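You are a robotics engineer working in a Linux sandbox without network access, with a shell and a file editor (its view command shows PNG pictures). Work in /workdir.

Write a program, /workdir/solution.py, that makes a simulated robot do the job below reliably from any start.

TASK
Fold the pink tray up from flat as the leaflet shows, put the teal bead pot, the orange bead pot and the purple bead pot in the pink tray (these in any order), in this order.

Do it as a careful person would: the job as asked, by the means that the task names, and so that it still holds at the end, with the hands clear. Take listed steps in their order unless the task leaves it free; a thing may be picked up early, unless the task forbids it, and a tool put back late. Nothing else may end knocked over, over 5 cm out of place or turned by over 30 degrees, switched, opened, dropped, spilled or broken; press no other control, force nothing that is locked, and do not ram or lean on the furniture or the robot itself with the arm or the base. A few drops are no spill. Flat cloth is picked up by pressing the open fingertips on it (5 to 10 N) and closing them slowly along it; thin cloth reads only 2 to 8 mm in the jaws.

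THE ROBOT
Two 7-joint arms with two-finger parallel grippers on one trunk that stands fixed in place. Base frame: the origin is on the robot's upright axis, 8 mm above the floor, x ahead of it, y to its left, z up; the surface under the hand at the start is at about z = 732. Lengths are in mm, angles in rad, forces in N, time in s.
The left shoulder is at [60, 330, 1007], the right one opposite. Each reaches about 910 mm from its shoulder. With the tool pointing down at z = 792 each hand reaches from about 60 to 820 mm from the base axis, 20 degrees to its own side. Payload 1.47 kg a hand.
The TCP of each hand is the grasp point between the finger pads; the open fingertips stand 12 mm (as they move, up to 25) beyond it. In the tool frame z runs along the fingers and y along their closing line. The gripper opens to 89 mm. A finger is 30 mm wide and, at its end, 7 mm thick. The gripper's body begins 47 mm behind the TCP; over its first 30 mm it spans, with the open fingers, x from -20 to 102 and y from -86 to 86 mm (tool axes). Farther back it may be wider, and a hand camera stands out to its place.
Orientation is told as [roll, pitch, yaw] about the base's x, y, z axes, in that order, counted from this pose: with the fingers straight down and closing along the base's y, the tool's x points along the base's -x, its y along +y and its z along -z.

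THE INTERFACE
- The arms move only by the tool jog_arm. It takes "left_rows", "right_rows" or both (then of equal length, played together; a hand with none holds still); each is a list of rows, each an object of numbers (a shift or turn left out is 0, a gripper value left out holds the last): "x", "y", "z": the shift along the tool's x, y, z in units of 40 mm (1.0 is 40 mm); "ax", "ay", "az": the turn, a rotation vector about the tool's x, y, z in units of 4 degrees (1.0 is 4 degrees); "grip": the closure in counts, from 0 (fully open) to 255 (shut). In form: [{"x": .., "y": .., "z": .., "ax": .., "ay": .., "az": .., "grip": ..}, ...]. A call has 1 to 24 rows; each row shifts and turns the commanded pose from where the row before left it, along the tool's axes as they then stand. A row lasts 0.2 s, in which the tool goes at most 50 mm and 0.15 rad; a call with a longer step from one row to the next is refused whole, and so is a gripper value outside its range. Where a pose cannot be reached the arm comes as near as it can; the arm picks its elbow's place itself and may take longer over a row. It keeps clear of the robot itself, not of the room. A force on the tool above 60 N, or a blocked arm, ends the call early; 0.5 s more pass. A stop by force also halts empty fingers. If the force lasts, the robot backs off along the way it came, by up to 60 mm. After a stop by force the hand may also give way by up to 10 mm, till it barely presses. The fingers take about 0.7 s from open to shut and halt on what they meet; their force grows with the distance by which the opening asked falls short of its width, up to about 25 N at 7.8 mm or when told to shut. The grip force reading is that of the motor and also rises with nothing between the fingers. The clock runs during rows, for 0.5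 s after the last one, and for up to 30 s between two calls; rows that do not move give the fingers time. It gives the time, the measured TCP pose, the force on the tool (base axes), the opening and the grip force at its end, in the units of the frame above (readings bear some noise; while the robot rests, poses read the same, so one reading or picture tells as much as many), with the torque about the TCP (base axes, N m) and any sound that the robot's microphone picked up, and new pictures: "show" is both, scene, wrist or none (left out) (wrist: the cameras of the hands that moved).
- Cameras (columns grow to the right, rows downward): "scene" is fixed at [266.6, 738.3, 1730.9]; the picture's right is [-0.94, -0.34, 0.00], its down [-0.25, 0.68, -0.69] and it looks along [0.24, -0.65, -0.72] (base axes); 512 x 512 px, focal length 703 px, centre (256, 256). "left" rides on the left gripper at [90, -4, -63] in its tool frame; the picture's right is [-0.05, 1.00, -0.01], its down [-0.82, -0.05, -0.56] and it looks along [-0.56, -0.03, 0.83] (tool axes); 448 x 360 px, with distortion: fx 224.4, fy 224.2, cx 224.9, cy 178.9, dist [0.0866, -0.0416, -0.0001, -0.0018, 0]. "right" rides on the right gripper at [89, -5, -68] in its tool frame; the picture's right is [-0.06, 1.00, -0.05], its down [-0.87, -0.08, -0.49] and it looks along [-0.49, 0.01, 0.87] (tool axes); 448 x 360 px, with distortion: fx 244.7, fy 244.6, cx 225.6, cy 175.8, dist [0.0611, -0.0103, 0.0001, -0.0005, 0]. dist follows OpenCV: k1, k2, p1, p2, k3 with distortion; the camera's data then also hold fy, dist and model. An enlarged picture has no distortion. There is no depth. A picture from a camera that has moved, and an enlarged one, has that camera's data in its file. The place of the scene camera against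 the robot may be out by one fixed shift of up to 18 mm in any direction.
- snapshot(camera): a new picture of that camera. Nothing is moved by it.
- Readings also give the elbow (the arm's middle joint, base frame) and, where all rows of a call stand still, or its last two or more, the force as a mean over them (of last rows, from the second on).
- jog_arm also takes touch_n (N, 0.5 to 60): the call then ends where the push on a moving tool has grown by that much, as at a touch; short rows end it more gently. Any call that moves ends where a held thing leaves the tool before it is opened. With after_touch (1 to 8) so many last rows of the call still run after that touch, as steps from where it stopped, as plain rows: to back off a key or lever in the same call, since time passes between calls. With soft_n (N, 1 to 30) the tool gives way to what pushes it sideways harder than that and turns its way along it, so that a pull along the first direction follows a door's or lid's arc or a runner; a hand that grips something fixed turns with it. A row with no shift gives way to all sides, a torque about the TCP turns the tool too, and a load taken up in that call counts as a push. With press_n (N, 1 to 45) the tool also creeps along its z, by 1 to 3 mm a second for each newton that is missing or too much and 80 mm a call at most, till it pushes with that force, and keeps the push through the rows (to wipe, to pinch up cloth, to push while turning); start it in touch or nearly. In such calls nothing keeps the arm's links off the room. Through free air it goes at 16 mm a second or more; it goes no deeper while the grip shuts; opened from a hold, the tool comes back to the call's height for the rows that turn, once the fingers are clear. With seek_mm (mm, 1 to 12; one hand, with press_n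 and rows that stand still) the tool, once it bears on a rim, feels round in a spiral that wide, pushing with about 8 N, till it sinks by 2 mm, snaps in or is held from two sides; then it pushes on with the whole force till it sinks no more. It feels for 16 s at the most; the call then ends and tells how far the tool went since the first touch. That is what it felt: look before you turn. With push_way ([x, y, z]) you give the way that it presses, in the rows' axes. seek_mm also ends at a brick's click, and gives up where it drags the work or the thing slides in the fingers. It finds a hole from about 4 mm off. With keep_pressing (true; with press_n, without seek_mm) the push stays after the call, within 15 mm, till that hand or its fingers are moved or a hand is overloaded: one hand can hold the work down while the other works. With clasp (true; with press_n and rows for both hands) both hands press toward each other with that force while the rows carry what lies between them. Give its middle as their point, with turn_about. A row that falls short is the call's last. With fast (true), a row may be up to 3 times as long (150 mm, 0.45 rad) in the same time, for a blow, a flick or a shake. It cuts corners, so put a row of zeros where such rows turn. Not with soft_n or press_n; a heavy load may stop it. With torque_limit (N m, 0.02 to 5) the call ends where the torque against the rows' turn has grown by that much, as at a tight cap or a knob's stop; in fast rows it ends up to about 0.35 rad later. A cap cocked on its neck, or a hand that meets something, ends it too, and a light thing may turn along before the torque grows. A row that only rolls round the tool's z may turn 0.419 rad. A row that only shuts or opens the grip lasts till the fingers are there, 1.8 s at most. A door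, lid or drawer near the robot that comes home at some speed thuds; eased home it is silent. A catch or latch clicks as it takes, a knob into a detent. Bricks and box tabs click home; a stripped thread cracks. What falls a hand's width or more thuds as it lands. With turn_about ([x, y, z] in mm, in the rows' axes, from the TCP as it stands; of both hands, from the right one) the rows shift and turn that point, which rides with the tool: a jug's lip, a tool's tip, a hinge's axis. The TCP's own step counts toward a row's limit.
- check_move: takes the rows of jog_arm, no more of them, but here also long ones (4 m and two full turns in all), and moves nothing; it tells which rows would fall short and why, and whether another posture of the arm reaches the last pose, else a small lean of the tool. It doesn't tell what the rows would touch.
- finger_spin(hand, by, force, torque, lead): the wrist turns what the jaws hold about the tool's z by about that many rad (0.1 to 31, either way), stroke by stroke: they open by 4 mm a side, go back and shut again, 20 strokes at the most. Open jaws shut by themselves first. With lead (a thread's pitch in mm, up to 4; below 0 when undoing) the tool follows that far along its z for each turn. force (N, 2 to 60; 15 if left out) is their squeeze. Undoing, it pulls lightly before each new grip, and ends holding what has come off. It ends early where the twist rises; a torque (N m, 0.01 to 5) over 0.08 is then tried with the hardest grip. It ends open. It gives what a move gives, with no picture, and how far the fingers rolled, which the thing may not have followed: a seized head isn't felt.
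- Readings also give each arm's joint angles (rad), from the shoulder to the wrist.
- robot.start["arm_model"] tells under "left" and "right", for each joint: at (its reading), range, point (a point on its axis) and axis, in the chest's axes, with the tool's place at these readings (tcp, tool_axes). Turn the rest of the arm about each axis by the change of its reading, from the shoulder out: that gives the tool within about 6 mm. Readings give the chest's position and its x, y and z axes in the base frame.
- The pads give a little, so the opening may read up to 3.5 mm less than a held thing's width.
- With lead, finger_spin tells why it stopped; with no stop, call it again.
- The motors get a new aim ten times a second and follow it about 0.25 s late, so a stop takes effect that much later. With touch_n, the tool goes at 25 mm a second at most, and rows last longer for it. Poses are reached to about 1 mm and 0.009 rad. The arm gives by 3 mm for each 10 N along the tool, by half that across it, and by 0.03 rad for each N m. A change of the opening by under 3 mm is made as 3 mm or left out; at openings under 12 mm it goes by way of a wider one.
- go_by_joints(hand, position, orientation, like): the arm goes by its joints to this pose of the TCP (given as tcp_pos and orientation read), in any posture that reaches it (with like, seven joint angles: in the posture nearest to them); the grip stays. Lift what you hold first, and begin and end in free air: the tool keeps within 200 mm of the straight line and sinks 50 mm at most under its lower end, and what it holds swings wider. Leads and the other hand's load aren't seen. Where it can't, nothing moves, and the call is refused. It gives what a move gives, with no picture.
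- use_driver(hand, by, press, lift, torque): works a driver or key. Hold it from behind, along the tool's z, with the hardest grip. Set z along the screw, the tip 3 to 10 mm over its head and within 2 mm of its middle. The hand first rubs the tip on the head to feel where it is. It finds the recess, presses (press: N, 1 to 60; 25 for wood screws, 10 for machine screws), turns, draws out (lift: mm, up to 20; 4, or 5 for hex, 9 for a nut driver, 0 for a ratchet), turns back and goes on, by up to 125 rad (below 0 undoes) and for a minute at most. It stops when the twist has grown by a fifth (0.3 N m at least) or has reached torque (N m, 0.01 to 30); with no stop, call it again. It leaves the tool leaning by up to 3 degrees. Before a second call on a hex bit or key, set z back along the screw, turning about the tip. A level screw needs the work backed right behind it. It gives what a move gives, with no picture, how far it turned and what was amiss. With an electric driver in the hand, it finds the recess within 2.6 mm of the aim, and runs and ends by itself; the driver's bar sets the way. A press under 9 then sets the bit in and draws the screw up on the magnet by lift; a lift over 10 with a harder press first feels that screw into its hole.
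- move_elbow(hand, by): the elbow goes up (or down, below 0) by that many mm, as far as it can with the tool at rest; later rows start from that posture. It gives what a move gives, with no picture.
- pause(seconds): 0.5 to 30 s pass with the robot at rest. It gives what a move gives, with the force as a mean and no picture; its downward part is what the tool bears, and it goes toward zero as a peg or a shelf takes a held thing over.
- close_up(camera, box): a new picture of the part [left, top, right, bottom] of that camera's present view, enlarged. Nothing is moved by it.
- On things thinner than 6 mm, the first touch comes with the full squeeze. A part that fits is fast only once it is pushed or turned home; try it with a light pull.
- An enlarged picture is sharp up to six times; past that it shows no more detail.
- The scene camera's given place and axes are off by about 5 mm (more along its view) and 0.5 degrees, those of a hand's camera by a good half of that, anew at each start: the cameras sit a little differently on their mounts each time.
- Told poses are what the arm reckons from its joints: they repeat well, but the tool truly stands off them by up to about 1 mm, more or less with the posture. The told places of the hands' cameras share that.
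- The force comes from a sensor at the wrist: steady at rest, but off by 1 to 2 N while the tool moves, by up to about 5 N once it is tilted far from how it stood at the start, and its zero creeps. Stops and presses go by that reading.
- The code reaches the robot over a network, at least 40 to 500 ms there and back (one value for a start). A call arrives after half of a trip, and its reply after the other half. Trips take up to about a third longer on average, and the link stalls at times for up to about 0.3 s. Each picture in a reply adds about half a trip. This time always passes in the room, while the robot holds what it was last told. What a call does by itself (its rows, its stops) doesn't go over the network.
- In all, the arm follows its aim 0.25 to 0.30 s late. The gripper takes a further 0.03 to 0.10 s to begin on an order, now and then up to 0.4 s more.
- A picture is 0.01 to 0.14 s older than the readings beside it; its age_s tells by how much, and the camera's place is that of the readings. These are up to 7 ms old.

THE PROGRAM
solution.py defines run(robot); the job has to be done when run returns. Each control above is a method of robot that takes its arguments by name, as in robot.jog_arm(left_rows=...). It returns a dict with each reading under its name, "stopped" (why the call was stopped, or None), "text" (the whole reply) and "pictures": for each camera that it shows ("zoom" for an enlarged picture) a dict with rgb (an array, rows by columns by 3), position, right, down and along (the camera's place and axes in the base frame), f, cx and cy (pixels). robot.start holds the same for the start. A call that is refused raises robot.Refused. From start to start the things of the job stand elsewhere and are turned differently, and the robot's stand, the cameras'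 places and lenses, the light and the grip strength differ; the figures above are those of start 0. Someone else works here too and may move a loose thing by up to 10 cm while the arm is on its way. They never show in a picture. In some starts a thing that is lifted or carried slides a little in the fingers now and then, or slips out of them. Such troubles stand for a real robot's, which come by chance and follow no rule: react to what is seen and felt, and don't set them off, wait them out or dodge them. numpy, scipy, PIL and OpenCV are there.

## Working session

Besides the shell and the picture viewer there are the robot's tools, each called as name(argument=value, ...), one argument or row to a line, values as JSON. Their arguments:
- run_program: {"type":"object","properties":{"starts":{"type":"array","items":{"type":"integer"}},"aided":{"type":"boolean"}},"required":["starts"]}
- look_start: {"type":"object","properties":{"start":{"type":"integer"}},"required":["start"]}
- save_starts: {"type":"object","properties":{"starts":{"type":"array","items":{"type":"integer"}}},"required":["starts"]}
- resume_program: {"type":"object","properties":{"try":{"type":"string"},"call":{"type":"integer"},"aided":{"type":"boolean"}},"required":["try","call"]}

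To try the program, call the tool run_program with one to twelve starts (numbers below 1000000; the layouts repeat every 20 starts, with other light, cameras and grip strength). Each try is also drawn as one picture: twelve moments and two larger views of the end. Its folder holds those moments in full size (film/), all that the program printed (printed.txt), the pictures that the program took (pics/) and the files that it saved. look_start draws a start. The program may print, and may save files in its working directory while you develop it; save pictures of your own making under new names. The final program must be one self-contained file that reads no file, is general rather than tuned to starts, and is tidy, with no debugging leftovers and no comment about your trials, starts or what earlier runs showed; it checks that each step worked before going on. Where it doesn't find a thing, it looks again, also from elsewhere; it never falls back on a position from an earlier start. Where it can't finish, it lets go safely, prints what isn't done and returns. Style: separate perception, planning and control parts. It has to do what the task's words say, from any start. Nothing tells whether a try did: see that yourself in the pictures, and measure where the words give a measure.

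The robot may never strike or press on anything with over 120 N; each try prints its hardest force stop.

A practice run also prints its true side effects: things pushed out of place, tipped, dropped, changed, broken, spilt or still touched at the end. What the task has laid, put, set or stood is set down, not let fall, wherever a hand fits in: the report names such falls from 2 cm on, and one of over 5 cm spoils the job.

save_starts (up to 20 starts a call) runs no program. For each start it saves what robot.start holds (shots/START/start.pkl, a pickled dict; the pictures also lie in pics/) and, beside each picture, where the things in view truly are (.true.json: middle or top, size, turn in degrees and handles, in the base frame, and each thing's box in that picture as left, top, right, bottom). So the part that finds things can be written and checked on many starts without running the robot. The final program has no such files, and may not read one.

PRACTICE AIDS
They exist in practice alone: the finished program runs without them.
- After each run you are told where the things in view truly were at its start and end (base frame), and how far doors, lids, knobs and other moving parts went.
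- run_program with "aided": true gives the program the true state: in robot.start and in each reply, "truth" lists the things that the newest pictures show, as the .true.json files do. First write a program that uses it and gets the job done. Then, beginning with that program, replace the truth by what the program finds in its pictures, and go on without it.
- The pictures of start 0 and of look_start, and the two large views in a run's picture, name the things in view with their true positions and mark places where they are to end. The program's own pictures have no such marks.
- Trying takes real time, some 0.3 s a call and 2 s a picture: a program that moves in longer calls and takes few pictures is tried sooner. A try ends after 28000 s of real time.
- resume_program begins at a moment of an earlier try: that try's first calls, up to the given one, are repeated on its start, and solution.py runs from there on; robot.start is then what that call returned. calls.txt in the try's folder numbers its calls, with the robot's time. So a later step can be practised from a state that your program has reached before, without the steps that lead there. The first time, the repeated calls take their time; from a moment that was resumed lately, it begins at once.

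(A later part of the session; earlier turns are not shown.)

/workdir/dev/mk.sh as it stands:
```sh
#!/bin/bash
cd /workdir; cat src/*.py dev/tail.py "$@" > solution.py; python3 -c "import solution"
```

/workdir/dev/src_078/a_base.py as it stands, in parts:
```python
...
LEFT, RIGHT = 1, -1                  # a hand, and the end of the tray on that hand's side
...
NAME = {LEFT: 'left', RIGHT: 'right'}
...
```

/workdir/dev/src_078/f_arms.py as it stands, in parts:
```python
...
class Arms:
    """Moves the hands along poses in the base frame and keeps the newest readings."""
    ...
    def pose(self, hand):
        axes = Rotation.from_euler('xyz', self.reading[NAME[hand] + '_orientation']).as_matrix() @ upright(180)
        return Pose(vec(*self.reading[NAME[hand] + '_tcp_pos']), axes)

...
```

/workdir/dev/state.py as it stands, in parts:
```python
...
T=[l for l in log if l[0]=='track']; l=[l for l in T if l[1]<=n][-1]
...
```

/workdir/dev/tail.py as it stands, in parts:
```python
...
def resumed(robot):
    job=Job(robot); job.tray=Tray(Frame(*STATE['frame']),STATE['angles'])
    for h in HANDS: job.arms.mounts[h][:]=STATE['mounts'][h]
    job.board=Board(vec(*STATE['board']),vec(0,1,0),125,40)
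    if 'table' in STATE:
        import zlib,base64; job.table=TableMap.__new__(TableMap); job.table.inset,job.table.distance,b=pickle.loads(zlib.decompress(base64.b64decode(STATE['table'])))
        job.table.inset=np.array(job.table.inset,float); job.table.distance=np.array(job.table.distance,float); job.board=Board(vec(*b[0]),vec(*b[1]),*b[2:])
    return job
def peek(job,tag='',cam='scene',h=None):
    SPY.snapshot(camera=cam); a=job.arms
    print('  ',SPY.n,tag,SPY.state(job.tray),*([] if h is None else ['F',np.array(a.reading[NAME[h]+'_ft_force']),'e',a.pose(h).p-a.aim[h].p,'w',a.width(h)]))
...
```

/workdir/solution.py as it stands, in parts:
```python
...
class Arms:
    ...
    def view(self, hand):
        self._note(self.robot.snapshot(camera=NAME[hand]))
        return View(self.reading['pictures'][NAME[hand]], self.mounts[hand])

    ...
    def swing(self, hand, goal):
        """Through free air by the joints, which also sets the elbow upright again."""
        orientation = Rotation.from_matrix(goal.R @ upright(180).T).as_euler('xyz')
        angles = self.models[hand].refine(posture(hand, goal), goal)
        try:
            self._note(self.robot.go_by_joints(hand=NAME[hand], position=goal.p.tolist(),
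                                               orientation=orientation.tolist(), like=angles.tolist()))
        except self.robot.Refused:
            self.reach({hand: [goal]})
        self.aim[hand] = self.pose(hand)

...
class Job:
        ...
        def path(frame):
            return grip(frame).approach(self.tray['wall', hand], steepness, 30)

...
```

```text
truly, at the end (base frame, mm): pink tray middle [469.0, 156.0, 744.0], turned 87.0 degrees; bead pot middle [471.0, 208.0, 764.0], turned -140.0 degrees; pink tray inside top [465.0, 156.0, 745.0], turned 87.0 degrees; bead pot middle [471.0, 155.0, 764.0], turned -90.0 degrees; bead pot middle [466.0, 102.0, 764.0], turned -151.0 degrees; pink tray left wall top middle [465.0, 62.0, 791.0], turned to 89.1 degrees (shut 90.0, open 0.0); pink tray right wall top middle [473.0, 250.0, 791.0], turned to 89.5 degrees (shut 90.0, open 0.0); pink tray left outer wall middle [465.0, 60.0, 768.0], turned to 89.4 degrees (shut 90.0, open 0.0); pink tray right outer wall middle [474.0, 252.0, 768.0], turned to 89.4 degrees (shut 90.0, open 0.0); pink tray left inner wall middle [465.0, 65.0, 768.0], turned to 91.5 degrees (shut 90.0, open 0.0); pink tray right inner wall middle [473.0, 247.0, 768.0], turned to 89.6 degrees (shut 90.0, open 0.0); pink tray left back ear middle [431.0, 64.0, 766.0], turned to 89.5 degrees (shut 90.0, open 0.0); pink tray left front ear middle [498.0, 61.0, 766.0], turned to 89.5 degrees (shut 90.0, open 0.0); pink tray right back ear middle [440.0, 251.0, 766.0], turned to 89.5 degrees (shut 90.0, open 0.0); pink tray right front ear middle [507.0, 248.0, 766.0], turned to 89.5 degrees (shut 90.0, open 0.0); pink tray back wall middle [410.0, 159.0, 768.0], turned to 89.2 degrees (shut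 90.0, open 0.0)
truly, parts that move: pink tray right back ear turns from 90 (shut) to 0 (open) degrees: -0 at the start, -0.1 to 120 on the way, 89.5 at the end; pink tray back wall turns from 90 (shut) to 0 (open) degrees: -0 at the start, -0 to 135.8 on the way, 89.2 at the end; pink tray right outer wall turns from 90 (shut) to 0 (open) degrees: 0 at the start, 0 to 90.6 on the way, 89.4 at the end; pink tray right wall top turns from 90 (shut) to 0 (open) degrees: -0 at the start, -0 to 102.5 on the way, 89.5 at the end; pink tray right inner wall turns from 90 (shut) to 0 (open) degrees: -0 at the start, -0 to 105.3 on the way, 89.6 at the end; pink tray right front ear turns from 90 (shut) to 0 (open) degrees: -0 at the start, -0.3 to 121 on the way, 89.5 at the end; pink tray front wall turns from 90 (shut) to 0 (open) degrees: -0 at the start, -0 to 136.2 on the way, 89.2 at the end; pink tray left back ear turns from 90 (shut) to 0 (open) degrees: 0 at the start, -0.1 to 121 on the way, 89.5 at the end
The tray is folded and the three pots are in it.

start 615: the program ran to its end; ended at 611 s after 361 calls; force stops 0; side effects: none; picture: runs/079_start615/film.png
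truly, at the start (base frame, mm): pink tray middle [478.0, 138.0, 734.0], turned -155.0 degrees; bead pot middle [429.0, -146.0, 764.0], turned 132.0 degrees; pink tray inside top [480.0, 134.0, 735.0], turned -155.0 degrees; bead pot middle [508.0, -124.0, 764.0], turned -163.0 degrees; bead pot middle [585.0, -83.0, 764.0], turned 0.0 degrees; pot board middle [500.0, -118.0, 740.0], turned -72.0 degrees; glue bottle middle [510.0, -292.0, 821.0], turned 88.0 degrees; bottle of distilled water middle [655.0, -220.0, 829.0], turned 67.0 degrees; pink tray right back ear middle [405.0, 14.0, 734.0], turned to 0.0 degrees (shut 90.0, open 0.0); pink tray front wall middle [443.0, 211.0, 734.0], turned to -0.0 degrees (shut 90.0, open 0.0); pink tray right front ear middle [337.0, 159.0, 734.0], turned to -0.0 degrees (shut 90.0, open 0.0); pink tray back wall middle [513.0, 64.0, 734.0], turned to -0.0 degrees (shut 90.0, open 0.0); pink tray right outer wall middle [371.0, 87.0, 734.0], turned to 0.0 degrees (shut 90.0, open 0.0); pink tray left front ear middle [552.0, 261.0, 734.0], turned to -0.0 degrees (shut 90.0, open 0.0); pink tray right wall top middle [348.0, 76.0, 734.0], turned to -0.0 degrees (shut 90.0, open 0.0); pink tray right inner wall middle [325.0, 65.0, 734.0], turned to -0.0 degrees (shut 90.0, open 0.0)
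truly, at the end (base frame, mm): pink tray middle [470.0, 158.0, 734.0], turned -91.0 degrees; bead pot middle [468.0, 103.0, 753.0], turned 131.0 degrees; pink tray inside top [474.0, 158.0, 735.0], turned -91.0 degrees; bead pot middle [469.0, 157.0, 753.0], turned -179.0 degrees; bead pot middle [469.0, 211.0, 753.0], turned -1.0 degrees; pink tray left wall top middle [472.0, 251.0, 781.0], turned to 89.1 degrees (shut 90.0, open 0.0); pink tray right wall top middle [468.0, 64.0, 781.0], turned to 88.9 degrees (shut 90.0, open 0.0); pink tray left outer wall middle [472.0, 254.0, 758.0], turned to 89.4 degrees (shut 90.0, open 0.0); pink tray right outer wall middle [468.0, 62.0, 758.0], turned to 89.4 degrees (shut 90.0, open 0.0); pink tray left inner wall middle [472.0, 249.0, 758.0], turned to 90.0 degrees (shut 90.0, open 0.0); pink tray right inner wall middle [468.0, 66.0, 758.0], turned to 91.6 degrees (shut 90.0, open 0.0); pink tray right front ear middle [435.0, 65.0, 756.0], turned to 89.5 degrees (shut 90.0, open 0.0); pink tray left front ear middle [439.0, 252.0, 756.0], turned to 89.5 degrees (shut 90.0, open 0.0); pink tray left back ear middle [506.0, 251.0, 756.0], turned to 89.5 degrees (shut 90.0, open 0.0); pink tray right back ear middle [502.0, 63.0, 756.0], turned to 89.5 degrees (shut 90.0, open 0.0); pink tray front wall middle [412.0, 159.0, 758.0], turned to 89.2 degrees (shut 90.0, open 0.0)
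truly, parts that move: pink tray right back ear turns from 90 (shut) to 0 (open) degrees: 0 at the start, -0.2 to 118.1 on the way, 89.5 at the end; pink tray front wall turns from 90 (shut) to 0 (open) degrees: -0 at the start, -0 to 135.5 on the way, 89.2 at the end; pink tray right front ear turns from 90 (shut) to 0 (open) degrees: -0 at the start, -0.1 to 121.3 on the way, 89.5 at the end; pink tray back wall turns from 90 (shut) to 0 (open) degrees: -0 at the start, -0 to 136.3 on the way, 89.2 at the end; pink tray right outer wall turns from 90 (shut) to 0 (open) degrees: 0 at the start, 0 to 90.6 on the way, 89.4 at the end; pink tray left front ear turns from 90 (shut) to 0 (open) degrees: -0 at the start, -0.2 to 119.8 on the way, 89.5 at the end; pink tray right wall top turns from 90 (shut) to 0 (open) degrees: -0 at the start, -0 to 100.2 on the way, 88.9 at the end; pink tray right inner wall turns from 90 (shut) to 0 (open) degrees: -0 at the start, -0 to 106.8 on the way, 91.6 at the end
The tray is folded and the three pots are in it.

start 636: the program ran to its end; ended at 488 s after 272 calls; force stops 0; side effects: none; picture: runs/079_start636/film.png
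truly, at the start (base frame, mm): pink tray middle [614.0, 21.0, 741.0], turned -115.0 degrees; bead pot middle [545.0, -324.0, 769.0], turned -20.0 degrees; pink tray inside top [618.0, 19.0, 742.0], turned -115.0 degrees; bead pot middle [523.0, -244.0, 770.0], turned 79.0 degrees; bead pot middle [531.0, -166.0, 771.0], turned -35.0 degrees; pink tray front wall middle [540.0, 55.0, 741.0], turned to 0.0 degrees (shut 90.0, open 0.0); pink tray left front ear middle [591.0, 162.0, 741.0], turned to 0.0 degrees (shut 90.0, open 0.0); pink tray right front ear middle [492.0, -54.0, 741.0], turned to 0.0 degrees (shut 90.0, open 0.0); pot board middle [536.0, -242.0, 747.0], turned 4.0 degrees; pink tray left outer wall middle [664.0, 129.0, 741.0], turned to -0.0 degrees (shut 90.0, open 0.0); pink tray right inner wall middle [543.0, -133.0, 741.0], turned to 0.0 degrees (shut 90.0, open 0.0); pink tray left wall top middle [674.0, 152.0, 741.0], turned to 0.0 degrees (shut 90.0, open 0.0); pink tray right wall top middle [554.0, -110.0, 741.0], turned to -0.0 degrees (shut 90.0, open 0.0); pink tray right outer wall middle [564.0, -87.0, 741.0], turned to -0.0 degrees (shut 90.0, open 0.0); pink tray left inner wall middle [685.0, 174.0, 741.0], turned to 0.0 degrees (shut 90.0, open 0.0); pink tray back wall middle [688.0, -13.0, 741.0], turned to -0.0 degrees (shut 90.0, open 0.0)
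truly, at the end (base frame, mm): pink tray middle [512.0, 125.0, 741.0], turned -90.0 degrees; pink tray inside top [516.0, 125.0, 742.0], turned -90.0 degrees; bead pot middle [516.0, -242.0, 769.0], turned 82.0 degrees; bead pot middle [521.0, -164.0, 769.0], turned -33.0 degrees; pink tray right inner wall middle [513.0, 20.0, 796.0], turned to 36.4 degrees (shut 90.0, open 0.0); pink tray right wall top middle [513.0, 1.0, 780.0], turned to 54.6 degrees (shut 90.0, open 0.0); pink tray right outer wall middle [513.0, 15.0, 759.0], turned to 51.4 degrees (shut 90.0, open 0.0); pink tray right back ear middle [555.0, 25.0, 770.0], turned to 74.9 degrees (shut 90.0, open 0.0); pink tray right front ear middle [470.0, 25.0, 770.0], turned to 75.1 degrees (shut 90.0, open 0.0); pink tray left back ear middle [555.0, 226.0, 770.0], turned to 73.7 degrees (shut 90.0, open 0.0); pink tray left inner wall middle [512.0, 283.0, 780.0], turned to 1.3 degrees (shut 90.0, open 0.0); pink tray left wall top middle [512.0, 262.0, 766.0], turned to 1.3 degrees (shut 90.0, open 0.0); pink tray left front ear middle [470.0, 225.0, 770.0], turned to 75.2 degrees (shut 90.0, open 0.0); pink tray left outer wall middle [512.0, 241.0, 753.0], turned to 31.3 degrees (shut 90.0, open 0.0); pink tray back wall middle [578.0, 125.0, 763.0], turned to 70.8 degrees (shut 90.0, open 0.0); pink tray front wall middle [446.0, 125.0, 763.0], turned to 70.5 degrees (shut 90.0, open 0.0)
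truly, parts that move: pink tray front wall turns from 90 (shut) to 0 (open) degrees: 0 at the start, 0 to 135.8 on the way, 70.5 at the end; pink tray left front ear turns from 90 (shut) to 0 (open) degrees: 0 at the start, 0 to 118.1 on the way, 75.2 at the end; pink tray right front ear turns from 90 (shut) to 0 (open) degrees: 0 at the start, -0.1 to 120.5 on the way, 75.1 at the end; pink tray left outer wall turns from 90 (shut) to 0 (open) degrees: -0 at the start, -0 to 37.6 on the way, 31.3 at the end; pink tray right inner wall turns from 90 (shut) to 0 (open) degrees: 0 at the start, 0 to 65.8 on the way, 36.4 at the end; pink tray left wall top turns from 90 (shut) to 0 (open) degrees: 0 at the start, 0 to 8.1 on the way, 1.3 at the end; pink tray right wall top turns from 90 (shut) to 0 (open) degrees: -0 at the start, -0 to 97.4 on the way, 54.6 at the end; pink tray right outer wall turns from 90 (shut) to 0 (open) degrees: -0 at the start, -0 to 90.6 on the way, 51.4 at the end
Stopped: the right hand fell short of its goal. Not done: roll the ends over and lock them; put the pots in.

start 657: the program ran to its end; ended at 695 s after 369 calls; force stops 0; side effects: none; picture: runs/079_start657/film.png
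truly, at the start (base frame, mm): pink tray middle [453.0, 103.0, 749.0], turned -117.0 degrees; bead pot middle [568.0, -278.0, 778.0], turned -58.0 degrees; pink tray inside top [457.0, 101.0, 750.0], turned -117.0 degrees; bead pot middle [512.0, -238.0, 778.0], turned 17.0 degrees; bead pot middle [449.0, -166.0, 778.0], turned -163.0 degrees; pink tray back wall middle [526.0, 66.0, 749.0], turned to -0.0 degrees (shut 90.0, open 0.0); pink tray front wall middle [380.0, 140.0, 749.0], turned to -0.0 degrees (shut 90.0, open 0.0); pink tray right outer wall middle [400.0, -3.0, 749.0], turned to 0.0 degrees (shut 90.0, open 0.0); pink tray left outer wall middle [507.0, 209.0, 749.0], turned to 0.0 degrees (shut 90.0, open 0.0); pink tray right back ear middle [471.0, -39.0, 749.0], turned to -0.0 degrees (shut 90.0, open 0.0); pink tray right wall top middle [388.0, -26.0, 749.0], turned to -0.0 degrees (shut 90.0, open 0.0); pink tray right front ear middle [328.0, 33.0, 749.0], turned to -0.0 degrees (shut 90.0, open 0.0); glue bottle middle [494.0, -417.0, 836.0], turned 107.0 degrees; pink tray left back ear middle [578.0, 173.0, 749.0], turned to 0.0 degrees (shut 90.0, open 0.0); pink tray left wall top middle [518.0, 232.0, 749.0], turned to -0.0 degrees (shut 90.0, open 0.0); pink tray left front ear middle [435.0, 245.0, 749.0], turned to -0.0 degrees (shut 90.0, open 0.0)
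truly, at the end (base frame, mm): pink tray middle [443.0, 127.0, 749.0], turned -92.0 degrees; bead pot middle [440.0, 71.0, 768.0], turned -61.0 degrees; pink tray inside top [447.0, 127.0, 750.0], turned -92.0 degrees; bead pot middle [443.0, 126.0, 768.0], turned -15.0 degrees; bead pot middle [445.0, 180.0, 768.0], turned -166.0 degrees; pink tray left wall top middle [447.0, 220.0, 795.0], turned to 88.4 degrees (shut 90.0, open 0.0); pink tray right wall top middle [439.0, 33.0, 795.0], turned to 89.1 degrees (shut 90.0, open 0.0); pink tray left outer wall middle [447.0, 223.0, 773.0], turned to 89.4 degrees (shut 90.0, open 0.0); pink tray left inner wall middle [447.0, 218.0, 773.0], turned to 90.7 degrees (shut 90.0, open 0.0); pink tray right outer wall middle [439.0, 31.0, 773.0], turned to 89.4 degrees (shut 90.0, open 0.0); pink tray right inner wall middle [439.0, 35.0, 773.0], turned to 91.4 degrees (shut 90.0, open 0.0); pink tray left front ear middle [413.0, 222.0, 771.0], turned to 89.5 degrees (shut 90.0, open 0.0); pink tray left back ear middle [480.0, 219.0, 771.0], turned to 89.5 degrees (shut 90.0, open 0.0); pink tray right front ear middle [406.0, 34.0, 771.0], turned to 89.5 degrees (shut 90.0, open 0.0); pink tray right back ear middle [473.0, 32.0, 771.0], turned to 89.5 degrees (shut 90.0, open 0.0); pink tray front wall middle [384.0, 129.0, 772.0], turned to 89.2 degrees (shut 90.0, open 0.0)
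truly, parts that move: pink tray back wall turns from 90 (shut) to 0 (open) degrees: -0 at the start, -0 to 136.6 on the way, 89.2 at the end; pink tray front wall turns from 90 (shut) to 0 (open) degrees: -0 at the start, -0 to 135.6 on the way, 89.2 at the end; pink tray right outer wall turns from 90 (shut) to 0 (open) degrees: 0 at the start, 0 to 90.6 on the way, 89.4 at the end; pink tray left outer wall turns from 90 (shut) to 0 (open) degrees: 0 at the start, 0 to 90.5 on the way, 89.4 at the end; pink tray right back ear turns from 90 (shut) to 0 (open) degrees: -0 at the start, -0.2 to 120.4 on the way, 89.5 at the end; pink tray right wall top turns from 90 (shut) to 0 (open) degrees: -0 at the start, -0 to 100.4 on the way, 89.1 at the end; pink tray right front ear turns from 90 (shut) to 0 (open) degrees: -0 at the start, -0.1 to 120.7 on the way, 89.5 at the end; pink tray left back ear turns from 90 (shut) to 0 (open) degrees: 0 at the start, -0.3 to 121 on the way, 89.5 at the end
The tray is folded and the three pots are in it.

start 678: the program ran to its end; ended at 729 s after 419 calls; force stops 0; side effects: none; picture: runs/079_start678/film.png
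truly, at the start (base frame, mm): pink tray middle [473.0, 53.0, 737.0], turned 112.0 degrees; bead pot middle [297.0, -184.0, 764.0], turned -74.0 degrees; pink tray inside top [469.0, 51.0, 738.0], turned 112.0 degrees; bead pot middle [390.0, -173.0, 764.0], turned 0.0 degrees; bead pot middle [468.0, -189.0, 764.0], turned 10.0 degrees; pot board middle [390.0, -179.0, 741.0], turned -93.0 degrees; pink tray right outer wall middle [427.0, 163.0, 737.0], turned to 0.0 degrees (shut 90.0, open 0.0); pink tray right wall top middle [418.0, 186.0, 737.0], turned to -0.0 degrees (shut 90.0, open 0.0); pink tray right inner wall middle [408.0, 209.0, 737.0], turned to -0.0 degrees (shut 90.0, open 0.0); pink tray right front ear middle [501.0, 193.0, 737.0], turned to -0.0 degrees (shut 90.0, open 0.0); pink tray right back ear middle [353.0, 132.0, 737.0], turned to -0.0 degrees (shut 90.0, open 0.0); pink tray left back ear middle [444.0, -88.0, 737.0], turned to 0.0 degrees (shut 90.0, open 0.0); pink tray front wall middle [548.0, 84.0, 737.0], turned to -0.0 degrees (shut 90.0, open 0.0); pink tray back wall middle [397.0, 22.0, 737.0], turned to -0.0 degrees (shut 90.0, open 0.0); gift tray leaflet middle [703.0, 184.0, 868.0], turned -89.0 degrees; pink tray left inner wall middle [537.0, -104.0, 737.0], turned to -0.0 degrees (shut 90.0, open 0.0)
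truly, at the end (base frame, mm): pink tray middle [431.0, 114.0, 737.0], turned 93.0 degrees; bead pot middle [432.0, 112.0, 755.0], turned -72.0 degrees; pink tray inside top [427.0, 114.0, 738.0], turned 93.0 degrees; bead pot middle [429.0, 167.0, 755.0], turned -28.0 degrees; bead pot middle [434.0, 57.0, 755.0], turned 12.0 degrees; pink tray right wall top middle [426.0, 208.0, 783.0], turned to 88.8 degrees (shut 90.0, open 0.0); pink tray left wall top middle [436.0, 21.0, 783.0], turned to 89.2 degrees (shut 90.0, open 0.0); pink tray right outer wall middle [426.0, 210.0, 760.0], turned to 89.4 degrees (shut 90.0, open 0.0); pink tray left outer wall middle [436.0, 19.0, 760.0], turned to 89.4 degrees (shut 90.0, open 0.0); pink tray right inner wall middle [426.0, 205.0, 760.0], turned to 90.3 degrees (shut 90.0, open 0.0); pink tray left inner wall middle [435.0, 23.0, 760.0], turned to 91.3 degrees (shut 90.0, open 0.0); pink tray right back ear middle [393.0, 206.0, 758.0], turned to 89.5 degrees (shut 90.0, open 0.0); pink tray right front ear middle [459.0, 210.0, 758.0], turned to 89.5 degrees (shut 90.0, open 0.0); pink tray left back ear middle [402.0, 19.0, 758.0], turned to 89.5 degrees (shut 90.0, open 0.0); pink tray left front ear middle [469.0, 23.0, 758.0], turned to 89.5 degrees (shut 90.0, open 0.0); pink tray back wall middle [372.0, 111.0, 760.0], turned to 89.2 degrees (shut 90.0, open 0.0)
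truly, parts that move: pink tray right outer wall turns from 90 (shut) to 0 (open) degrees: 0 at the start, 0 to 90.6 on the way, 89.4 at the end; pink tray right wall top turns from 90 (shut) to 0 (open) degrees: -0 at the start, -0 to 92.8 on the way, 88.8 at the end; pink tray right inner wall turns from 90 (shut) to 0 (open) degrees: -0 at the start, -0 to 106.4 on the way, 90.3 at the end; pink tray right front ear turns from 90 (shut) to 0 (open) degrees: -0 at the start, -0.3 to 121.7 on the way, 89.5 at the end; pink tray right back ear turns from 90 (shut) to 0 (open) degrees: -0 at the start, -0.2 to 119.8 on the way, 89.5 at the end; pink tray left back ear turns from 90 (shut) to 0 (open) degrees: 0 at the start, -0.1 to 118.8 on the way, 89.5 at the end; pink tray front wall turns from 90 (shut) to 0 (open) degrees: -0 at the start, -0 to 135.8 on the way, 89.2 at the end; pink tray back wall turns from 90 (shut) to 0 (open) degrees: -0 at the start, -0 to 135.8 on the way, 89.2 at the end
The tray is folded and the three pots are in it.

start 699: the program ran to its end; ended at 649 s after 361 calls; force stops 0; side effects: none; picture: runs/079_start699/film.png
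truly, at the start (base frame, mm): pink tray middle [566.0, 123.0, 748.0], turned -67.0 degrees; bead pot middle [467.0, -221.0, 779.0], turned -77.0 degrees; pink tray inside top [570.0, 125.0, 749.0], turned -67.0 degrees; bead pot middle [468.0, -125.0, 779.0], turned 110.0 degrees; bead pot middle [465.0, -52.0, 779.0], turned -130.0 degrees; pot board middle [467.0, -139.0, 754.0], turned 4.0 degrees; pink tray left front ear middle [447.0, 202.0, 748.0], turned to -0.0 degrees (shut 90.0, open 0.0); pink tray front wall middle [491.0, 91.0, 748.0], turned to -0.0 degrees (shut 90.0, open 0.0); pink tray left outer wall middle [520.0, 233.0, 748.0], turned to 0.0 degrees (shut 90.0, open 0.0); pink tray left wall top middle [510.0, 256.0, 748.0], turned to -0.0 degrees (shut 90.0, open 0.0); pink tray left inner wall middle [501.0, 279.0, 748.0], turned to -0.0 degrees (shut 90.0, open 0.0); pink tray right front ear middle [539.0, -17.0, 748.0], turned to -0.0 degrees (shut 90.0, open 0.0); pink tray left back ear middle [594.0, 264.0, 748.0], turned to 0.0 degrees (shut 90.0, open 0.0); bottle of distilled water middle [453.0, -412.0, 843.0], turned 151.0 degrees; spray bottle middle [601.0, -382.0, 882.0], turned -170.0 degrees; pink tray back wall middle [642.0, 155.0, 748.0], turned to -0.0 degrees (shut 90.0, open 0.0)
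truly, at the end (base frame, mm): pink tray middle [474.0, 160.0, 748.0], turned -86.0 degrees; bead pot middle [477.0, 107.0, 768.0], turned -74.0 degrees; pink tray inside top [478.0, 160.0, 749.0], turned -86.0 degrees; bead pot middle [475.0, 161.0, 768.0], turned 114.0 degrees; bead pot middle [471.0, 214.0, 768.0], turned -127.0 degrees; pink tray right wall top middle [481.0, 66.0, 794.0], turned to 89.0 degrees (shut 90.0, open 0.0); pink tray left wall top middle [468.0, 254.0, 794.0], turned to 89.0 degrees (shut 90.0, open 0.0); pink tray right outer wall middle [481.0, 64.0, 771.0], turned to 89.4 degrees (shut 90.0, open 0.0); pink tray left outer wall middle [468.0, 256.0, 771.0], turned to 89.4 degrees (shut 90.0, open 0.0); pink tray right inner wall middle [480.0, 69.0, 772.0], turned to 91.6 degrees (shut 90.0, open 0.0); pink tray left inner wall middle [468.0, 251.0, 772.0], turned to 90.1 degrees (shut 90.0, open 0.0); pink tray right front ear middle [447.0, 64.0, 770.0], turned to 89.5 degrees (shut 90.0, open 0.0); pink tray right back ear middle [514.0, 69.0, 770.0], turned to 89.5 degrees (shut 90.0, open 0.0); pink tray left back ear middle [501.0, 256.0, 770.0], turned to 89.5 degrees (shut 90.0, open 0.0); pink tray left front ear middle [435.0, 251.0, 770.0], turned to 89.5 degrees (shut 90.0, open 0.0); pink tray front wall middle [416.0, 156.0, 771.0], turned to 89.2 degrees (shut 90.0, open 0.0)
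truly, parts that move: pink tray left front ear turns from 90 (shut) to 0 (open) degrees: -0 at the start, -0.2 to 120.1 on the way, 89.5 at the end; pink tray front wall turns from 90 (shut) to 0 (open) degrees: -0 at the start, -0 to 135.8 on the way, 89.2 at the end; pink tray left outer wall turns from 90 (shut) to 0 (open) degrees: 0 at the start, 0 to 90.6 on the way, 89.4 at the end; pink tray left wall top turns from 90 (shut) to 0 (open) degrees: -0 at the start, -0 to 104.1 on the way, 89 at the end; pink tray left inner wall turns from 90 (shut) to 0 (open) degrees: -0 at the start, -0 to 106.4 on the way, 90.1 at the end; pink tray right front ear turns from 90 (shut) to 0 (open) degrees: -0 at the start, -0.1 to 119.8 on the way, 89.5 at the end; pink tray left back ear turns from 90 (shut) to 0 (open) degrees: 0 at the start, -0.2 to 121.4 on the way, 89.5 at the end; pink tray back wall turns from 90 (shut) to 0 (open) degrees: -0 at the start, -0 to 136.4 on the way, 89.2 at the end
The tray is folded and the three pots are in it.
```

```bash
cd /workdir && cp solution.py dev/solution_079.py; f() { sed -n "$2" runs/079_start$1/calls.txt | sed 's/ s / /; s/jog_arm/j/; s/go_by_joints/G/; s/snapshot/SNAP/' | tr '\n' '|'; echo; }; f 636 '232,272p'; f 678 '228,375p'; ls runs/079_start636/pics | grep png | tail -5; python3 - <<'E'
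import glob,cv2,numpy as np,os
fs=sorted(glob.glob('runs/079_start636/pics/*t.png'))[-3:]+sorted(glob.glob('runs/079_start636/film/*'))[-3:]
ims=[]
for f in fs:
    im=cv2.resize(cv2.imread(f),(448,360)); cv2.putText(im,os.path.basename(f),(4,14),0,.5,(0,0,255)); ims.append(im)
cv2.imwrite('dev/m.png',np.vstack([np.hstack(ims[i:i+3]) for i in (0,3)]))
E
cat dev/state.py
```

```text
232 405.2 SNAP|233 406.3 j|234 411.5 G|235 412.6 j|236 414.6 j|237 420.0 j|238 423.6 j|239 429.1 j|240 430.4 j|241 435.6 G|242 437.0 j|243 437.1 SNAP|244 438.2 j|245 438.4 SNAP|246 439.6 j|247 441.4 G|248 442.6 j|249 443.9 j|250 446.4 j|251 449.2 j|252 450.3 j|253 451.4 j|254 452.6 j|255 453.7 j|256 454.8 G|257 456.2 j|258 456.3 SNAP|259 457.4 j|260 457.6 SNAP|261 458.7 j|262 461.8 G|263 463.1 j|264 468.6 j|265 474.1 j|266 477.9 j|267 478.8 j|268 480.8 j|269 482.0 j|270 483.9 j|271 485.8 j|272 487.6 j|
228 393.4 j|229 394.7 j|230 395.8 G|231 396.8 j|232 396.9 SNAP|233 398.1 j|234 398.3 SNAP|235 399.5 j|236 405.0 G|237 406.2 j|238 408.3 j|239 413.6 j|240 416.9 j|241 422.5 j|242 423.8 j|243 429.3 G|244 430.2 j|245 430.4 SNAP|246 431.6 j|247 431.8 SNAP|248 433.0 j|249 434.3 G|250 435.4 j|251 437.4 j|252 438.7 j|253 440.0 j|254 441.3 j|255 442.4 j|256 444.6 G|257 445.7 j|258 446.8 j|259 448.5 j|260 448.7 SNAP|261 449.9 j|262 455.3 G|263 456.4 j|264 458.5 j|265 463.8 j|266 467.2 j|267 472.7 j|268 474.0 j|269 479.4 G|270 480.8 j|271 481.0 SNAP|272 482.2 j|273 482.4 SNAP|274 483.5 j|275 484.6 G|276 485.8 j|277 487.1 j|278 489.8 j|279 493.0 j|280 494.1 j|281 495.2 j|282 496.5 j|283 497.6 j|284 498.9 G|285 500.4 j|286 500.5 SNAP|287 501.7 j|288 501.9 SNAP|289 503.1 j|290 506.4 G|291 507.5 j|292 513.0 j|293 518.6 j|294 522.5 j|295 524.0 j|296 525.9 j|297 527.2 j|298 528.8 j|299 529.7 j|300 531.0 j|301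 532.7 j|302 534.3 j|303 537.4 j|304 537.5 SNAP|305 538.8 j|306 540.8 j|307 542.7 j|308 544.6 j|309 547.2 j|310 548.5 j|311 550.4 j|312 551.5 j|313 552.6 G|314 553.5 j|315 553.7 SNAP|316 554.9 j|317 558.2 G|318 559.3 j|319 564.8 j|320 570.3 j|321 574.9 j|322 576.4 j|323 577.9 j|324 579.2 j|325 580.8 j|326 581.7 j|327 583.0 j|328 585.0 j|329 586.5 j|330 589.6 j|331 589.8 SNAP|332 591.0 j|333 593.1 j|334 595.0 j|335 596.9 j|336 597.9 j|337 599.2 j|338 600.7 j|339 603.3 G|340 605.8 G|341 607.2 j|342 607.4 SNAP|343 607.7 SNAP|344 609.1 j|345 611.4 G|346 613.1 j|347 614.0 j|348 618.3 G|349 619.2 j|350 619.4 SNAP|351 620.5 j|352 622.0 G|353 622.9 j|354 623.0 SNAP|355 625.5 j|356 627.1 G|357 628.0 j|358 628.1 SNAP|359 629.2 j|360 630.7 G|361 631.6 j|362 631.8 SNAP|363 634.1 j|364 634.2 SNAP|365 637.4 j|366 639.2 j|367 643.4 j|368 643.5 SNAP|369 643.8 SNAP|370 651.0 j|371 653.4 j|372 654.5 j|373 656.0 j|374 656.9 j|375 658.1 j|
271_left.png
284_left.png
286_left.png
299_right.png
301_right.png
import sys,pickle,numpy as np
exec(''.join(open('/workdir/src/'+f).read() for f in ('a_base.py','b_see.py')))
log=pickle.load(open(f'/workdir/runs/{sys.argv[1]}/views.pkl','rb')); n=int(sys.argv[2]); M={}
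T=[l for l in log if l[0]=='track']; l=[l for l in T if l[1]<=n][-1]
T0=T
if len(sys.argv)>3: T=[l for l in pickle.load(open(f'/workdir/runs/{sys.argv[3]}/views.pkl','rb')) if l[0]=='track']
two=[x for x in T if len(x[4])==2][-1]
M={h:two[4][i][1].tolist() for i,h in enumerate(HANDS)}
if two[4][0][0]['f']!=[x for x in T if len(x[4])==2][0][4][0][0]['f']: M={-h:m for h,m in M.items()}
tr=track_tray(Tray(Frame(*l[2]),l[3]),[View(p,m) for p,m in l[4]],l[5])
open('/workdir/dev/st.py','w').write('STATE='+repr(dict(frame=[float(x) for x in tr.frame],angles={k:float(v) for k,v in tr.angles.items()},mounts=M,board=T[-1][6].get('pot board',{'centre':[0,0,0]})['centre']))+'\n')
```

View /workdir/dev/m.png

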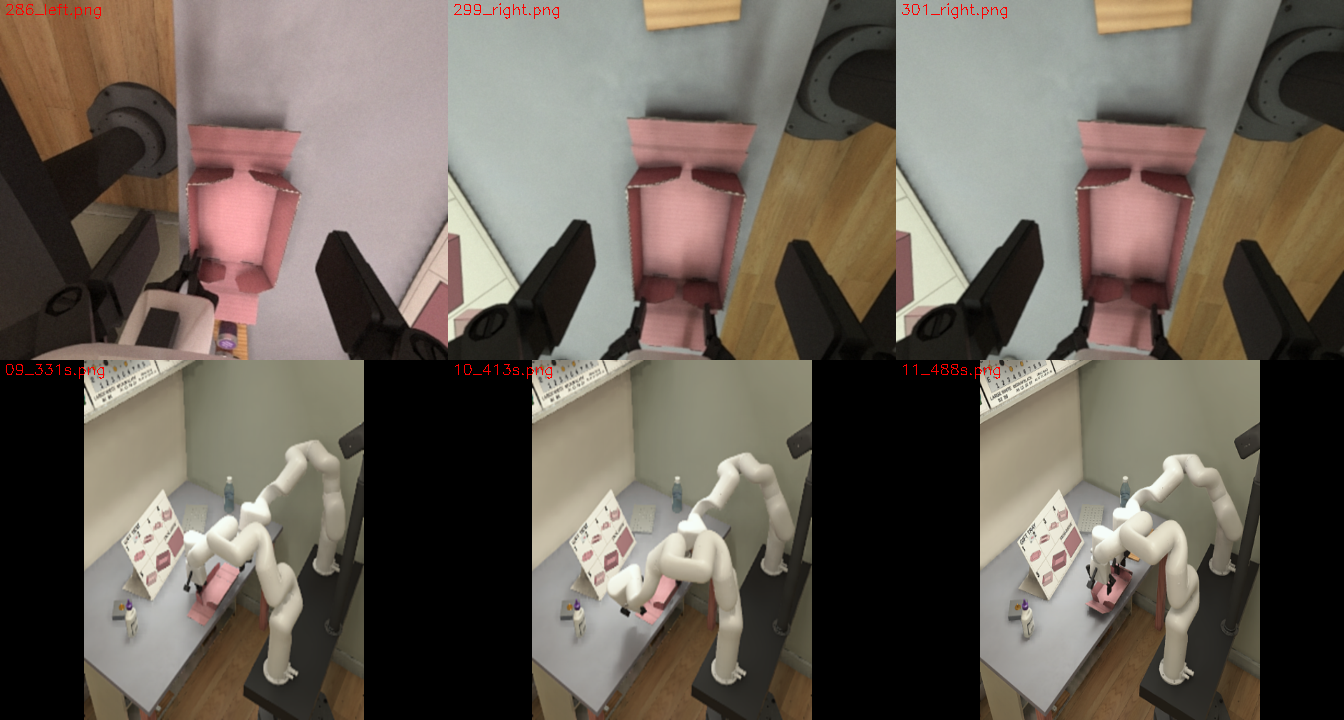

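```bash
cd /workdir && cat > dev/x15.py <<'E'
_mv=Arms.move
def _move(self,paths,step=35.0):
    n=SPY.n
    try: _mv(self,paths,step)
    finally:
        for h,p in paths.items():
            a,e=self.aim[h].p-p[-1].p,self.pose(h).p-p[-1].p; r=np.abs(self.pose(h).R-p[-1].R).max()
            if np.linalg.norm(a)>1 or np.linalg.norm(e)>7 or r>.06:
                print('  OFF',n,SPY.n,h,'aim',a,'pose',e,round(r,3),'F',self.reading[NAME[h]+'_ft_force'],self.reading[NAME[h]+'_joint angles'],self.reading[NAME[-h]+'_joint angles'])
                if np.linalg.norm(a)>8 or np.linalg.norm(e)>20 or r>.12: print(self.reading['text'][:700])
Arms.move=_move
E
dev/mk.sh dev/x15.py
```

```text
(no output)
```

run_program(
  starts=[636,678],
  aided=true,
)

```text
start 636: the program ran to its end; ended at 472 s after 272 calls; force stops 0; side effects: none; picture: runs/080_start636/film.png
truly, at the start (base frame, mm): pink tray middle [614.0, 21.0, 741.0], turned -115.0 degrees; bead pot middle [545.0, -324.0, 769.0], turned -20.0 degrees; pink tray inside top [618.0, 19.0, 742.0], turned -115.0 degrees; bead pot middle [523.0, -244.0, 770.0], turned 79.0 degrees; bead pot middle [531.0, -166.0, 771.0], turned -35.0 degrees; pink tray front wall middle [540.0, 55.0, 741.0], turned to 0.0 degrees (shut 90.0, open 0.0); pink tray left front ear middle [591.0, 162.0, 741.0], turned to 0.0 degrees (shut 90.0, open 0.0); pink tray right front ear middle [492.0, -54.0, 741.0], turned to 0.0 degrees (shut 90.0, open 0.0); pot board middle [536.0, -242.0, 747.0], turned 4.0 degrees; pink tray left outer wall middle [664.0, 129.0, 741.0], turned to -0.0 degrees (shut 90.0, open 0.0); pink tray right inner wall middle [543.0, -133.0, 741.0], turned to 0.0 degrees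 (shut 90.0, open 0.0); pink tray left wall top middle [674.0, 152.0, 741.0], turned to 0.0 degrees (shut 90.0, open 0.0); pink tray right wall top middle [554.0, -110.0, 741.0], turned to -0.0 degrees (shut 90.0, open 0.0); pink tray right outer wall middle [564.0, -87.0, 741.0], turned to -0.0 degrees (shut 90.0, open 0.0); pink tray left inner wall middle [685.0, 174.0, 741.0], turned to 0.0 degrees (shut 90.0, open 0.0); pink tray back wall middle [688.0, -13.0, 741.0], turned to -0.0 degrees (shut 90.0, open 0.0)
truly, at the end (base frame, mm): pink tray middle [511.0, 130.0, 741.0], turned -89.0 degrees; pink tray inside top [515.0, 130.0, 742.0], turned -89.0 degrees; bead pot middle [519.0, -243.0, 769.0], turned 81.0 degrees; bead pot middle [525.0, -165.0, 769.0], turned -33.0 degrees; pink tray right inner wall middle [513.0, 25.0, 795.0], turned to 32.8 degrees (shut 90.0, open 0.0); pink tray right wall top middle [513.0, 6.0, 779.0], turned to 59.0 degrees (shut 90.0, open 0.0); pink tray right outer wall middle [513.0, 19.0, 759.0], turned to 51.3 degrees (shut 90.0, open 0.0); pink tray right back ear middle [555.0, 30.0, 770.0], turned to 75.0 degrees (shut 90.0, open 0.0); pink tray right front ear middle [470.0, 29.0, 770.0], turned to 76.1 degrees (shut 90.0, open 0.0); pink tray left back ear middle [552.0, 231.0, 769.0], turned to 73.7 degrees (shut 90.0, open 0.0); pink tray left wall top middle [508.0, 266.0, 767.0], turned to 1.2 degrees (shut 90.0, open 0.0); pink tray left front ear middle [466.0, 229.0, 770.0], turned to 73.3 degrees (shut 90.0, open 0.0); pink tray left inner wall middle [508.0, 287.0, 781.0], turned to 1.3 degrees (shut 90.0, open 0.0); pink tray left outer wall middle [509.0, 245.0, 754.0], turned to 32.4 degrees (shut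 90.0, open 0.0); pink tray back wall middle [577.0, 131.0, 763.0], turned to 70.9 degrees (shut 90.0, open 0.0); pink tray front wall middle [445.0, 128.0, 763.0], turned to 70.6 degrees (shut 90.0, open 0.0)
truly, parts that move: pink tray front wall turns from 90 (shut) to 0 (open) degrees: 0 at the start, 0 to 136.1 on the way, 70.6 at the end; pink tray left front ear turns from 90 (shut) to 0 (open) degrees: 0 at the start, -0.1 to 115.2 on the way, 73.3 at the end; pink tray right front ear turns from 90 (shut) to 0 (open) degrees: 0 at the start, -0.1 to 120.4 on the way, 76.1 at the end; pink tray left outer wall turns from 90 (shut) to 0 (open) degrees: -0 at the start, -0 to 38 on the way, 32.4 at the end; pink tray right inner wall turns from 90 (shut) to 0 (open) degrees: 0 at the start, 0 to 59.7 on the way, 32.8 at the end; pink tray left wall top turns from 90 (shut) to 0 (open) degrees: 0 at the start, 0 to 7.5 on the way, 1.2 at the end; pink tray right wall top turns from 90 (shut) to 0 (open) degrees: -0 at the start, -0 to 102 on the way, 59 at the end; pink tray right outer wall turns from 90 (shut) to 0 (open) degrees: -0 at the start, -0 to 90.6 on the way, 51.3 at the end

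start 678: the program ran to its end; ended at 777 s after 449 calls; force stops 0; side effects: none; picture: runs/080_start678/film.png
truly, at the start (base frame, mm): pink tray middle [473.0, 53.0, 737.0], turned 112.0 degrees; bead pot middle [297.0, -184.0, 764.0], turned -74.0 degrees; pink tray inside top [469.0, 51.0, 738.0], turned 112.0 degrees; bead pot middle [390.0, -173.0, 764.0], turned 0.0 degrees; bead pot middle [468.0, -189.0, 764.0], turned 10.0 degrees; pot board middle [390.0, -179.0, 741.0], turned -93.0 degrees; pink tray right outer wall middle [427.0, 163.0, 737.0], turned to 0.0 degrees (shut 90.0, open 0.0); pink tray right wall top middle [418.0, 186.0, 737.0], turned to -0.0 degrees (shut 90.0, open 0.0); pink tray right inner wall middle [408.0, 209.0, 737.0], turned to -0.0 degrees (shut 90.0, open 0.0); pink tray right front ear middle [501.0, 193.0, 737.0], turned to -0.0 degrees (shut 90.0, open 0.0); pink tray right back ear middle [353.0, 132.0, 737.0], turned to -0.0 degrees (shut 90.0, open 0.0); pink tray left back ear middle [444.0, -88.0, 737.0], turned to 0.0 degrees (shut 90.0, open 0.0); pink tray front wall middle [548.0, 84.0, 737.0], turned to -0.0 degrees (shut 90.0, open 0.0); pink tray back wall middle [397.0, 22.0, 737.0], turned to -0.0 degrees (shut 90.0, open 0.0); gift tray leaflet middle [703.0, 184.0, 868.0], turned -89.0 degrees; pink tray left inner wall middle [537.0, -104.0, 737.0], turned to -0.0 degrees (shut 90.0, open 0.0)
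truly, at the end (base frame, mm): pink tray middle [428.0, 117.0, 737.0], turned 93.0 degrees; bead pot middle [428.0, 116.0, 755.0], turned -71.0 degrees; pink tray inside top [424.0, 117.0, 738.0], turned 93.0 degrees; bead pot middle [428.0, 171.0, 755.0], turned -27.0 degrees; bead pot middle [432.0, 61.0, 755.0], turned 12.0 degrees; pink tray right wall top middle [423.0, 211.0, 783.0], turned to 88.7 degrees (shut 90.0, open 0.0); pink tray left wall top middle [433.0, 24.0, 783.0], turned to 89.4 degrees (shut 90.0, open 0.0); pink tray right outer wall middle [423.0, 213.0, 760.0], turned to 89.4 degrees (shut 90.0, open 0.0); pink tray left outer wall middle [433.0, 21.0, 760.0], turned to 89.4 degrees (shut 90.0, open 0.0); pink tray right inner wall middle [423.0, 208.0, 760.0], turned to 90.4 degrees (shut 90.0, open 0.0); pink tray left inner wall middle [433.0, 26.0, 760.0], turned to 91.2 degrees (shut 90.0, open 0.0); pink tray right back ear middle [389.0, 209.0, 758.0], turned to 89.5 degrees (shut 90.0, open 0.0); pink tray right front ear middle [456.0, 213.0, 758.0], turned to 89.5 degrees (shut 90.0, open 0.0); pink tray left back ear middle [399.0, 22.0, 758.0], turned to 89.5 degrees (shut 90.0, open 0.0); pink tray left front ear middle [466.0, 26.0, 758.0], turned to 89.5 degrees (shut 90.0, open 0.0); pink tray back wall middle [369.0, 114.0, 760.0], turned to 89.2 degrees (shut 90.0, open 0.0)
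truly, parts that move: pink tray right outer wall turns from 90 (shut) to 0 (open) degrees: 0 at the start, 0 to 90.6 on the way, 89.4 at the end; pink tray right wall top turns from 90 (shut) to 0 (open) degrees: -0 at the start, -0 to 102.1 on the way, 88.7 at the end; pink tray right inner wall turns from 90 (shut) to 0 (open) degrees: -0 at the start, -0 to 105 on the way, 90.4 at the end; pink tray right front ear turns from 90 (shut) to 0 (open) degrees: -0 at the start, -0.3 to 120 on the way, 89.5 at the end; pink tray right back ear turns from 90 (shut) to 0 (open) degrees: -0 at the start, -0.2 to 118.8 on the way, 89.5 at the end; pink tray left back ear turns from 90 (shut) to 0 (open) degrees: 0 at the start, -0.1 to 118.1 on the way, 89.5 at the end; pink tray front wall turns from 90 (shut) to 0 (open) degrees: -0 at the start, -0 to 136.3 on the way, 89.2 at the end; pink tray back wall turns from 90 (shut) to 0 (open) degrees: -0 at the start, -0 to 135.6 on the way, 89.2 at the end
```

```bash
cd /workdir && cp dev/solution_079.py solution.py; sed -n '/square_walls/,$p' runs/080_start636/printed.txt | cut -c1-330 | grep -v '^ *$'; echo ======; sed -n '/raise_end/,$p' runs/080_start678/printed.txt | cut -c1-150 | grep -vE '^ *$|grip|take_wall'
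```

```text
243 square_walls
   245 see [512.3 128.    0.4] 0.98 wn87 wf68 | err[-0.7  1.  -0.6] efL74 efR75 enL81 enR82 oL37 oR38 wf68 wn86
   250 feel_level 1 8.8 
   258 see [512.3 125.2   0.6] 1.00 wn89 wf87 | err[ 0.3 -1.8  0.6] efL91 efR80 enL83 enR83 oL37 oR37 wf86 wn87
258 close_end -1
   260 see [512.  126.6   0.6] 0.99 oR38 | err[ 0.  -0.4  0.6] efL91 efR81 enL83 enR83 oL37 oR37 wf86 wn87
  OFF 264 266 -1 aim [0. 0. 0.] pose [ 1.1  8.9 13.6] 0.019 F [-0.2, 6.6, 16.1] [0.614, 0.604, 0.082, 1.74, -0.051, 0.784, 0.698] [0.087, 0.267, 0.148, 2.248, -0.061, 0.628, 1.852]
  OFF 266 267 -1 aim [0. 0. 0.] pose [ 1.1  8.1 14.5] 0.018 F [-2.0, 4.8, 18.5] [0.616, 0.604, 0.08, 1.738, -0.052, 0.784, 0.7] [0.087, 0.267, 0.148, 2.248, -0.061, 0.628, 1.852]
  OFF 268 269 -1 aim [0. 0. 0.] pose [ 1.3  7.2 21.4] 0.014 F [-7.2, 0.8, 29.5] [0.62, 0.607, 0.079, 1.735, -0.054, 0.787, 0.703] [0.087, 0.267, 0.148, 2.248, -0.061, 0.627, 1.854]
time_s: 466.3
left_tcp_pos: [515.0, 220.4, 798.9]
left_orientation: [0.003, -0.003, -1.567]
left_ft_force: [0.0, -0.6, 4.0]
left_torque: [-0.1, -0.12, 0.03]
left_grip_width: 81.2
left_finger_force: 1.3
left_joint angles: [0.087, 0.267, 0.148, 2.248, -0.061, 0.627, 1.854]
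left_elbow: [186.1, 310.8, 1276.0]
right_tcp_pos: [514.3, 44.8, 790.3]
right_orientation: [-0.014, 0.009, -3.124]
right_ft_force: [-7.2, 0.8, 29.5]
right_torque: [-0.29, 0.24, 0.04]
right_grip_width: 28.8
right_finger_force: 17.3
right_joint angles: [0.62, 0.607, 0.079, 1.735, -0.054, 0.787, 0.703]
right_elbow: [229.0, -205.0, 1217.9]
right joints allow a turn about the tool's z of: [2.967, -4.363]
chest position: [-0.8, 0.1
Stopped: the right hand fell short of its goal. Not done: roll the ends over and lock them; put the pots in.
ELBOW (-435, 4)
======
262 raise_end -1
   264 see [426.8 117.6   2.6] 1.00 oR-1 | err[-0.2 -0.4  0.6] efL75 efR75 enL75 enR74 wf86 wn65
   275 see [426.7 118.4   2.6] 0.99 oR40 | err[-0.3  0.4  0.6] efL74 efR81 enL75 enR74 wf86 wn65
275 raise_end 1
   277 see [427.  118.5   2.4] 0.99 wn65 wf86 | err[0.  0.5 0.4] efL74 efR81 enL75 enR74 wf86 wn65
   290 see [427.7 118.6   2.7] 0.99 oL2 | err[ 0.7  0.6 -0.3] efL74 efR75 enL75 enR81 oR37 wf71 wn86
   301 see [428.7 117.8   3. ] 0.98 oL40 | err[ 1.7 -0.2  0. ] efL75 efR74 enL82 enR81 oR36 wf68 wn86
301 square_walls
   303 see [427.3 117.7   2.5] 0.98 wn87 wf68 | err[ 0.3 -0.3 -0.5] efL75 efR74 enL82 enR81 oR36 wf68 wn86
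   308 feel_level 1 8.7 
   316 see [425.9 113.1   3.1] 0.99 wn90 wf86 | err[-1.1 -4.9  0.1] efL86 efR80 enL82 enR82 oL34 wf86 wn87
316 close_end -1
   318 see [425.9 116.8   3. ] 0.98 oR36 | err[-1.1 -1.2 -0. ] efL86 efR80 enL82 enR82 oL34 wf86 wn87
   334 roll_end -1 0.0 err[-1.1 -0.2 -0. ] efL83 efR90 enL84 enR90 iR96 oL32 oR89 tR83 wf87
  SOUND 336 heard: click, click
   336 feel_level -1 8.7 
   338 press_tabs_home -1 1 
341 close_end 1
   345 see [426.8 114.9   2.7] 0.99 oL32 | err[-0.2 -2.1 -0.3] efL82 efR90 enL84 enR90 iR91 oR90 tR89 wf87 wn88
   361 roll_end 1 2.0 err[-0.2 -2.1 -0.3] efL90 efR90 enL90 enR90 iL97 iR91 oL89 oR90 tL82 tR89 wn89
  SOUND 363 heard: click, click
   363 feel_level 1 8.4 
   365 press_tabs_home 1 1 
   373 see [426.6 116.5   3. ] 0.98 oR85 oL90 | err[-0.4 -0.5 -0. ] efL90 efR90 enL90 enR90 iL90 iR91 oL89 oR89 tL89 tR89 wn89
373 pack_pots
   384 lid teal [ 297.7 -183.6  784.5] [0.7 0.4 2.5]
   384 lid orange [ 390.3 -173.7  784.2] [0.3 0.3 2.2]
   384 lid purple [ 468.8 -189.4  784. ] [0.8 0.6 2. ]
384 pick_pot orange
   392 lid orange [ 389.9 -172.6  784.6] [-0.1  1.4  2.6]
   394 lid orange [ 389.1 -172.6  784.6] [-0.9  1.4  2.6]
396 set_pot_down orange
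   399 see [425.6 117.8   2.7] 0.76  | err[-1.4  0.8 -0.3] efL90 efR90 enL90 iL90 iR91 oL89 oR89 tL89 tR89 wf89 wn89
404 pick_pot teal
   412 lid teal [ 297.  -182.9  784.6] [-0.   1.1  2.6]
   414 lid teal [ 296.9 -182.2  784.6] [-0.1  1.8  2.6]
416 set_pot_down teal
   419 see [425.1 118.8   2.5] 0.83  | err[-1.9  1.8 -0.5] efR90 enL90 enR90 iL90 iR91 oL89 oR89 tL89 tR89 wf89 wn89
424 pick_pot purple
   432 lid purple [ 468.6 -188.5  784.5] [0.6 1.5 2.5]
   434 lid purple [ 468.3 -188.3  784.5] [0.3 1.7 2.5]
436 set_pot_down purple
   439 see [426.  117.9   2.5] 0.85  | err[-1.   0.9 -0.5] efL90 efR90 enR90 iL90 iR91 oL89 oR89 tL89 tR89 wf89 wn89
   449 see [427.4 117.1   2.9] 0.84 oR86 oL91 | err[-0.6  0.1 -0.1] efL90 efR90 enL90 enR90 iL90 iR91 oL89 oR89 tL89 tR89 wn89
   449 lid teal [428.4 115.1 774.4] [ 0.4 -0.9  1.4]
   449 lid orange [428.6 170.  774.4] [ 0.6 -1.   1.4]
   449 lid purple [432.6  60.1 774.4] [ 0.6 -0.9  1.4]
The tray is folded and the three pots are in it.
ELBOW (-438, 4)
```

```bash
cd /workdir && python3 dev/state.py 080_start636 260 && cat > dev/x16.py <<'E'
def main(robot):
    job=resumed(robot)
    for c in ('left','right','scene'): peek(job,c,c,RIGHT)
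    print({k:(v.get('now'),v['centre']) for k,v in SPY.T.items() if 'tray' in k})
    robot.close_up(camera='right',box=[40,40,340,300]); robot.close_up(camera='left',box=[120,130,330,300])
E
dev/mk.sh dev/st.py dev/x16.py
```

```text
(no output)
```

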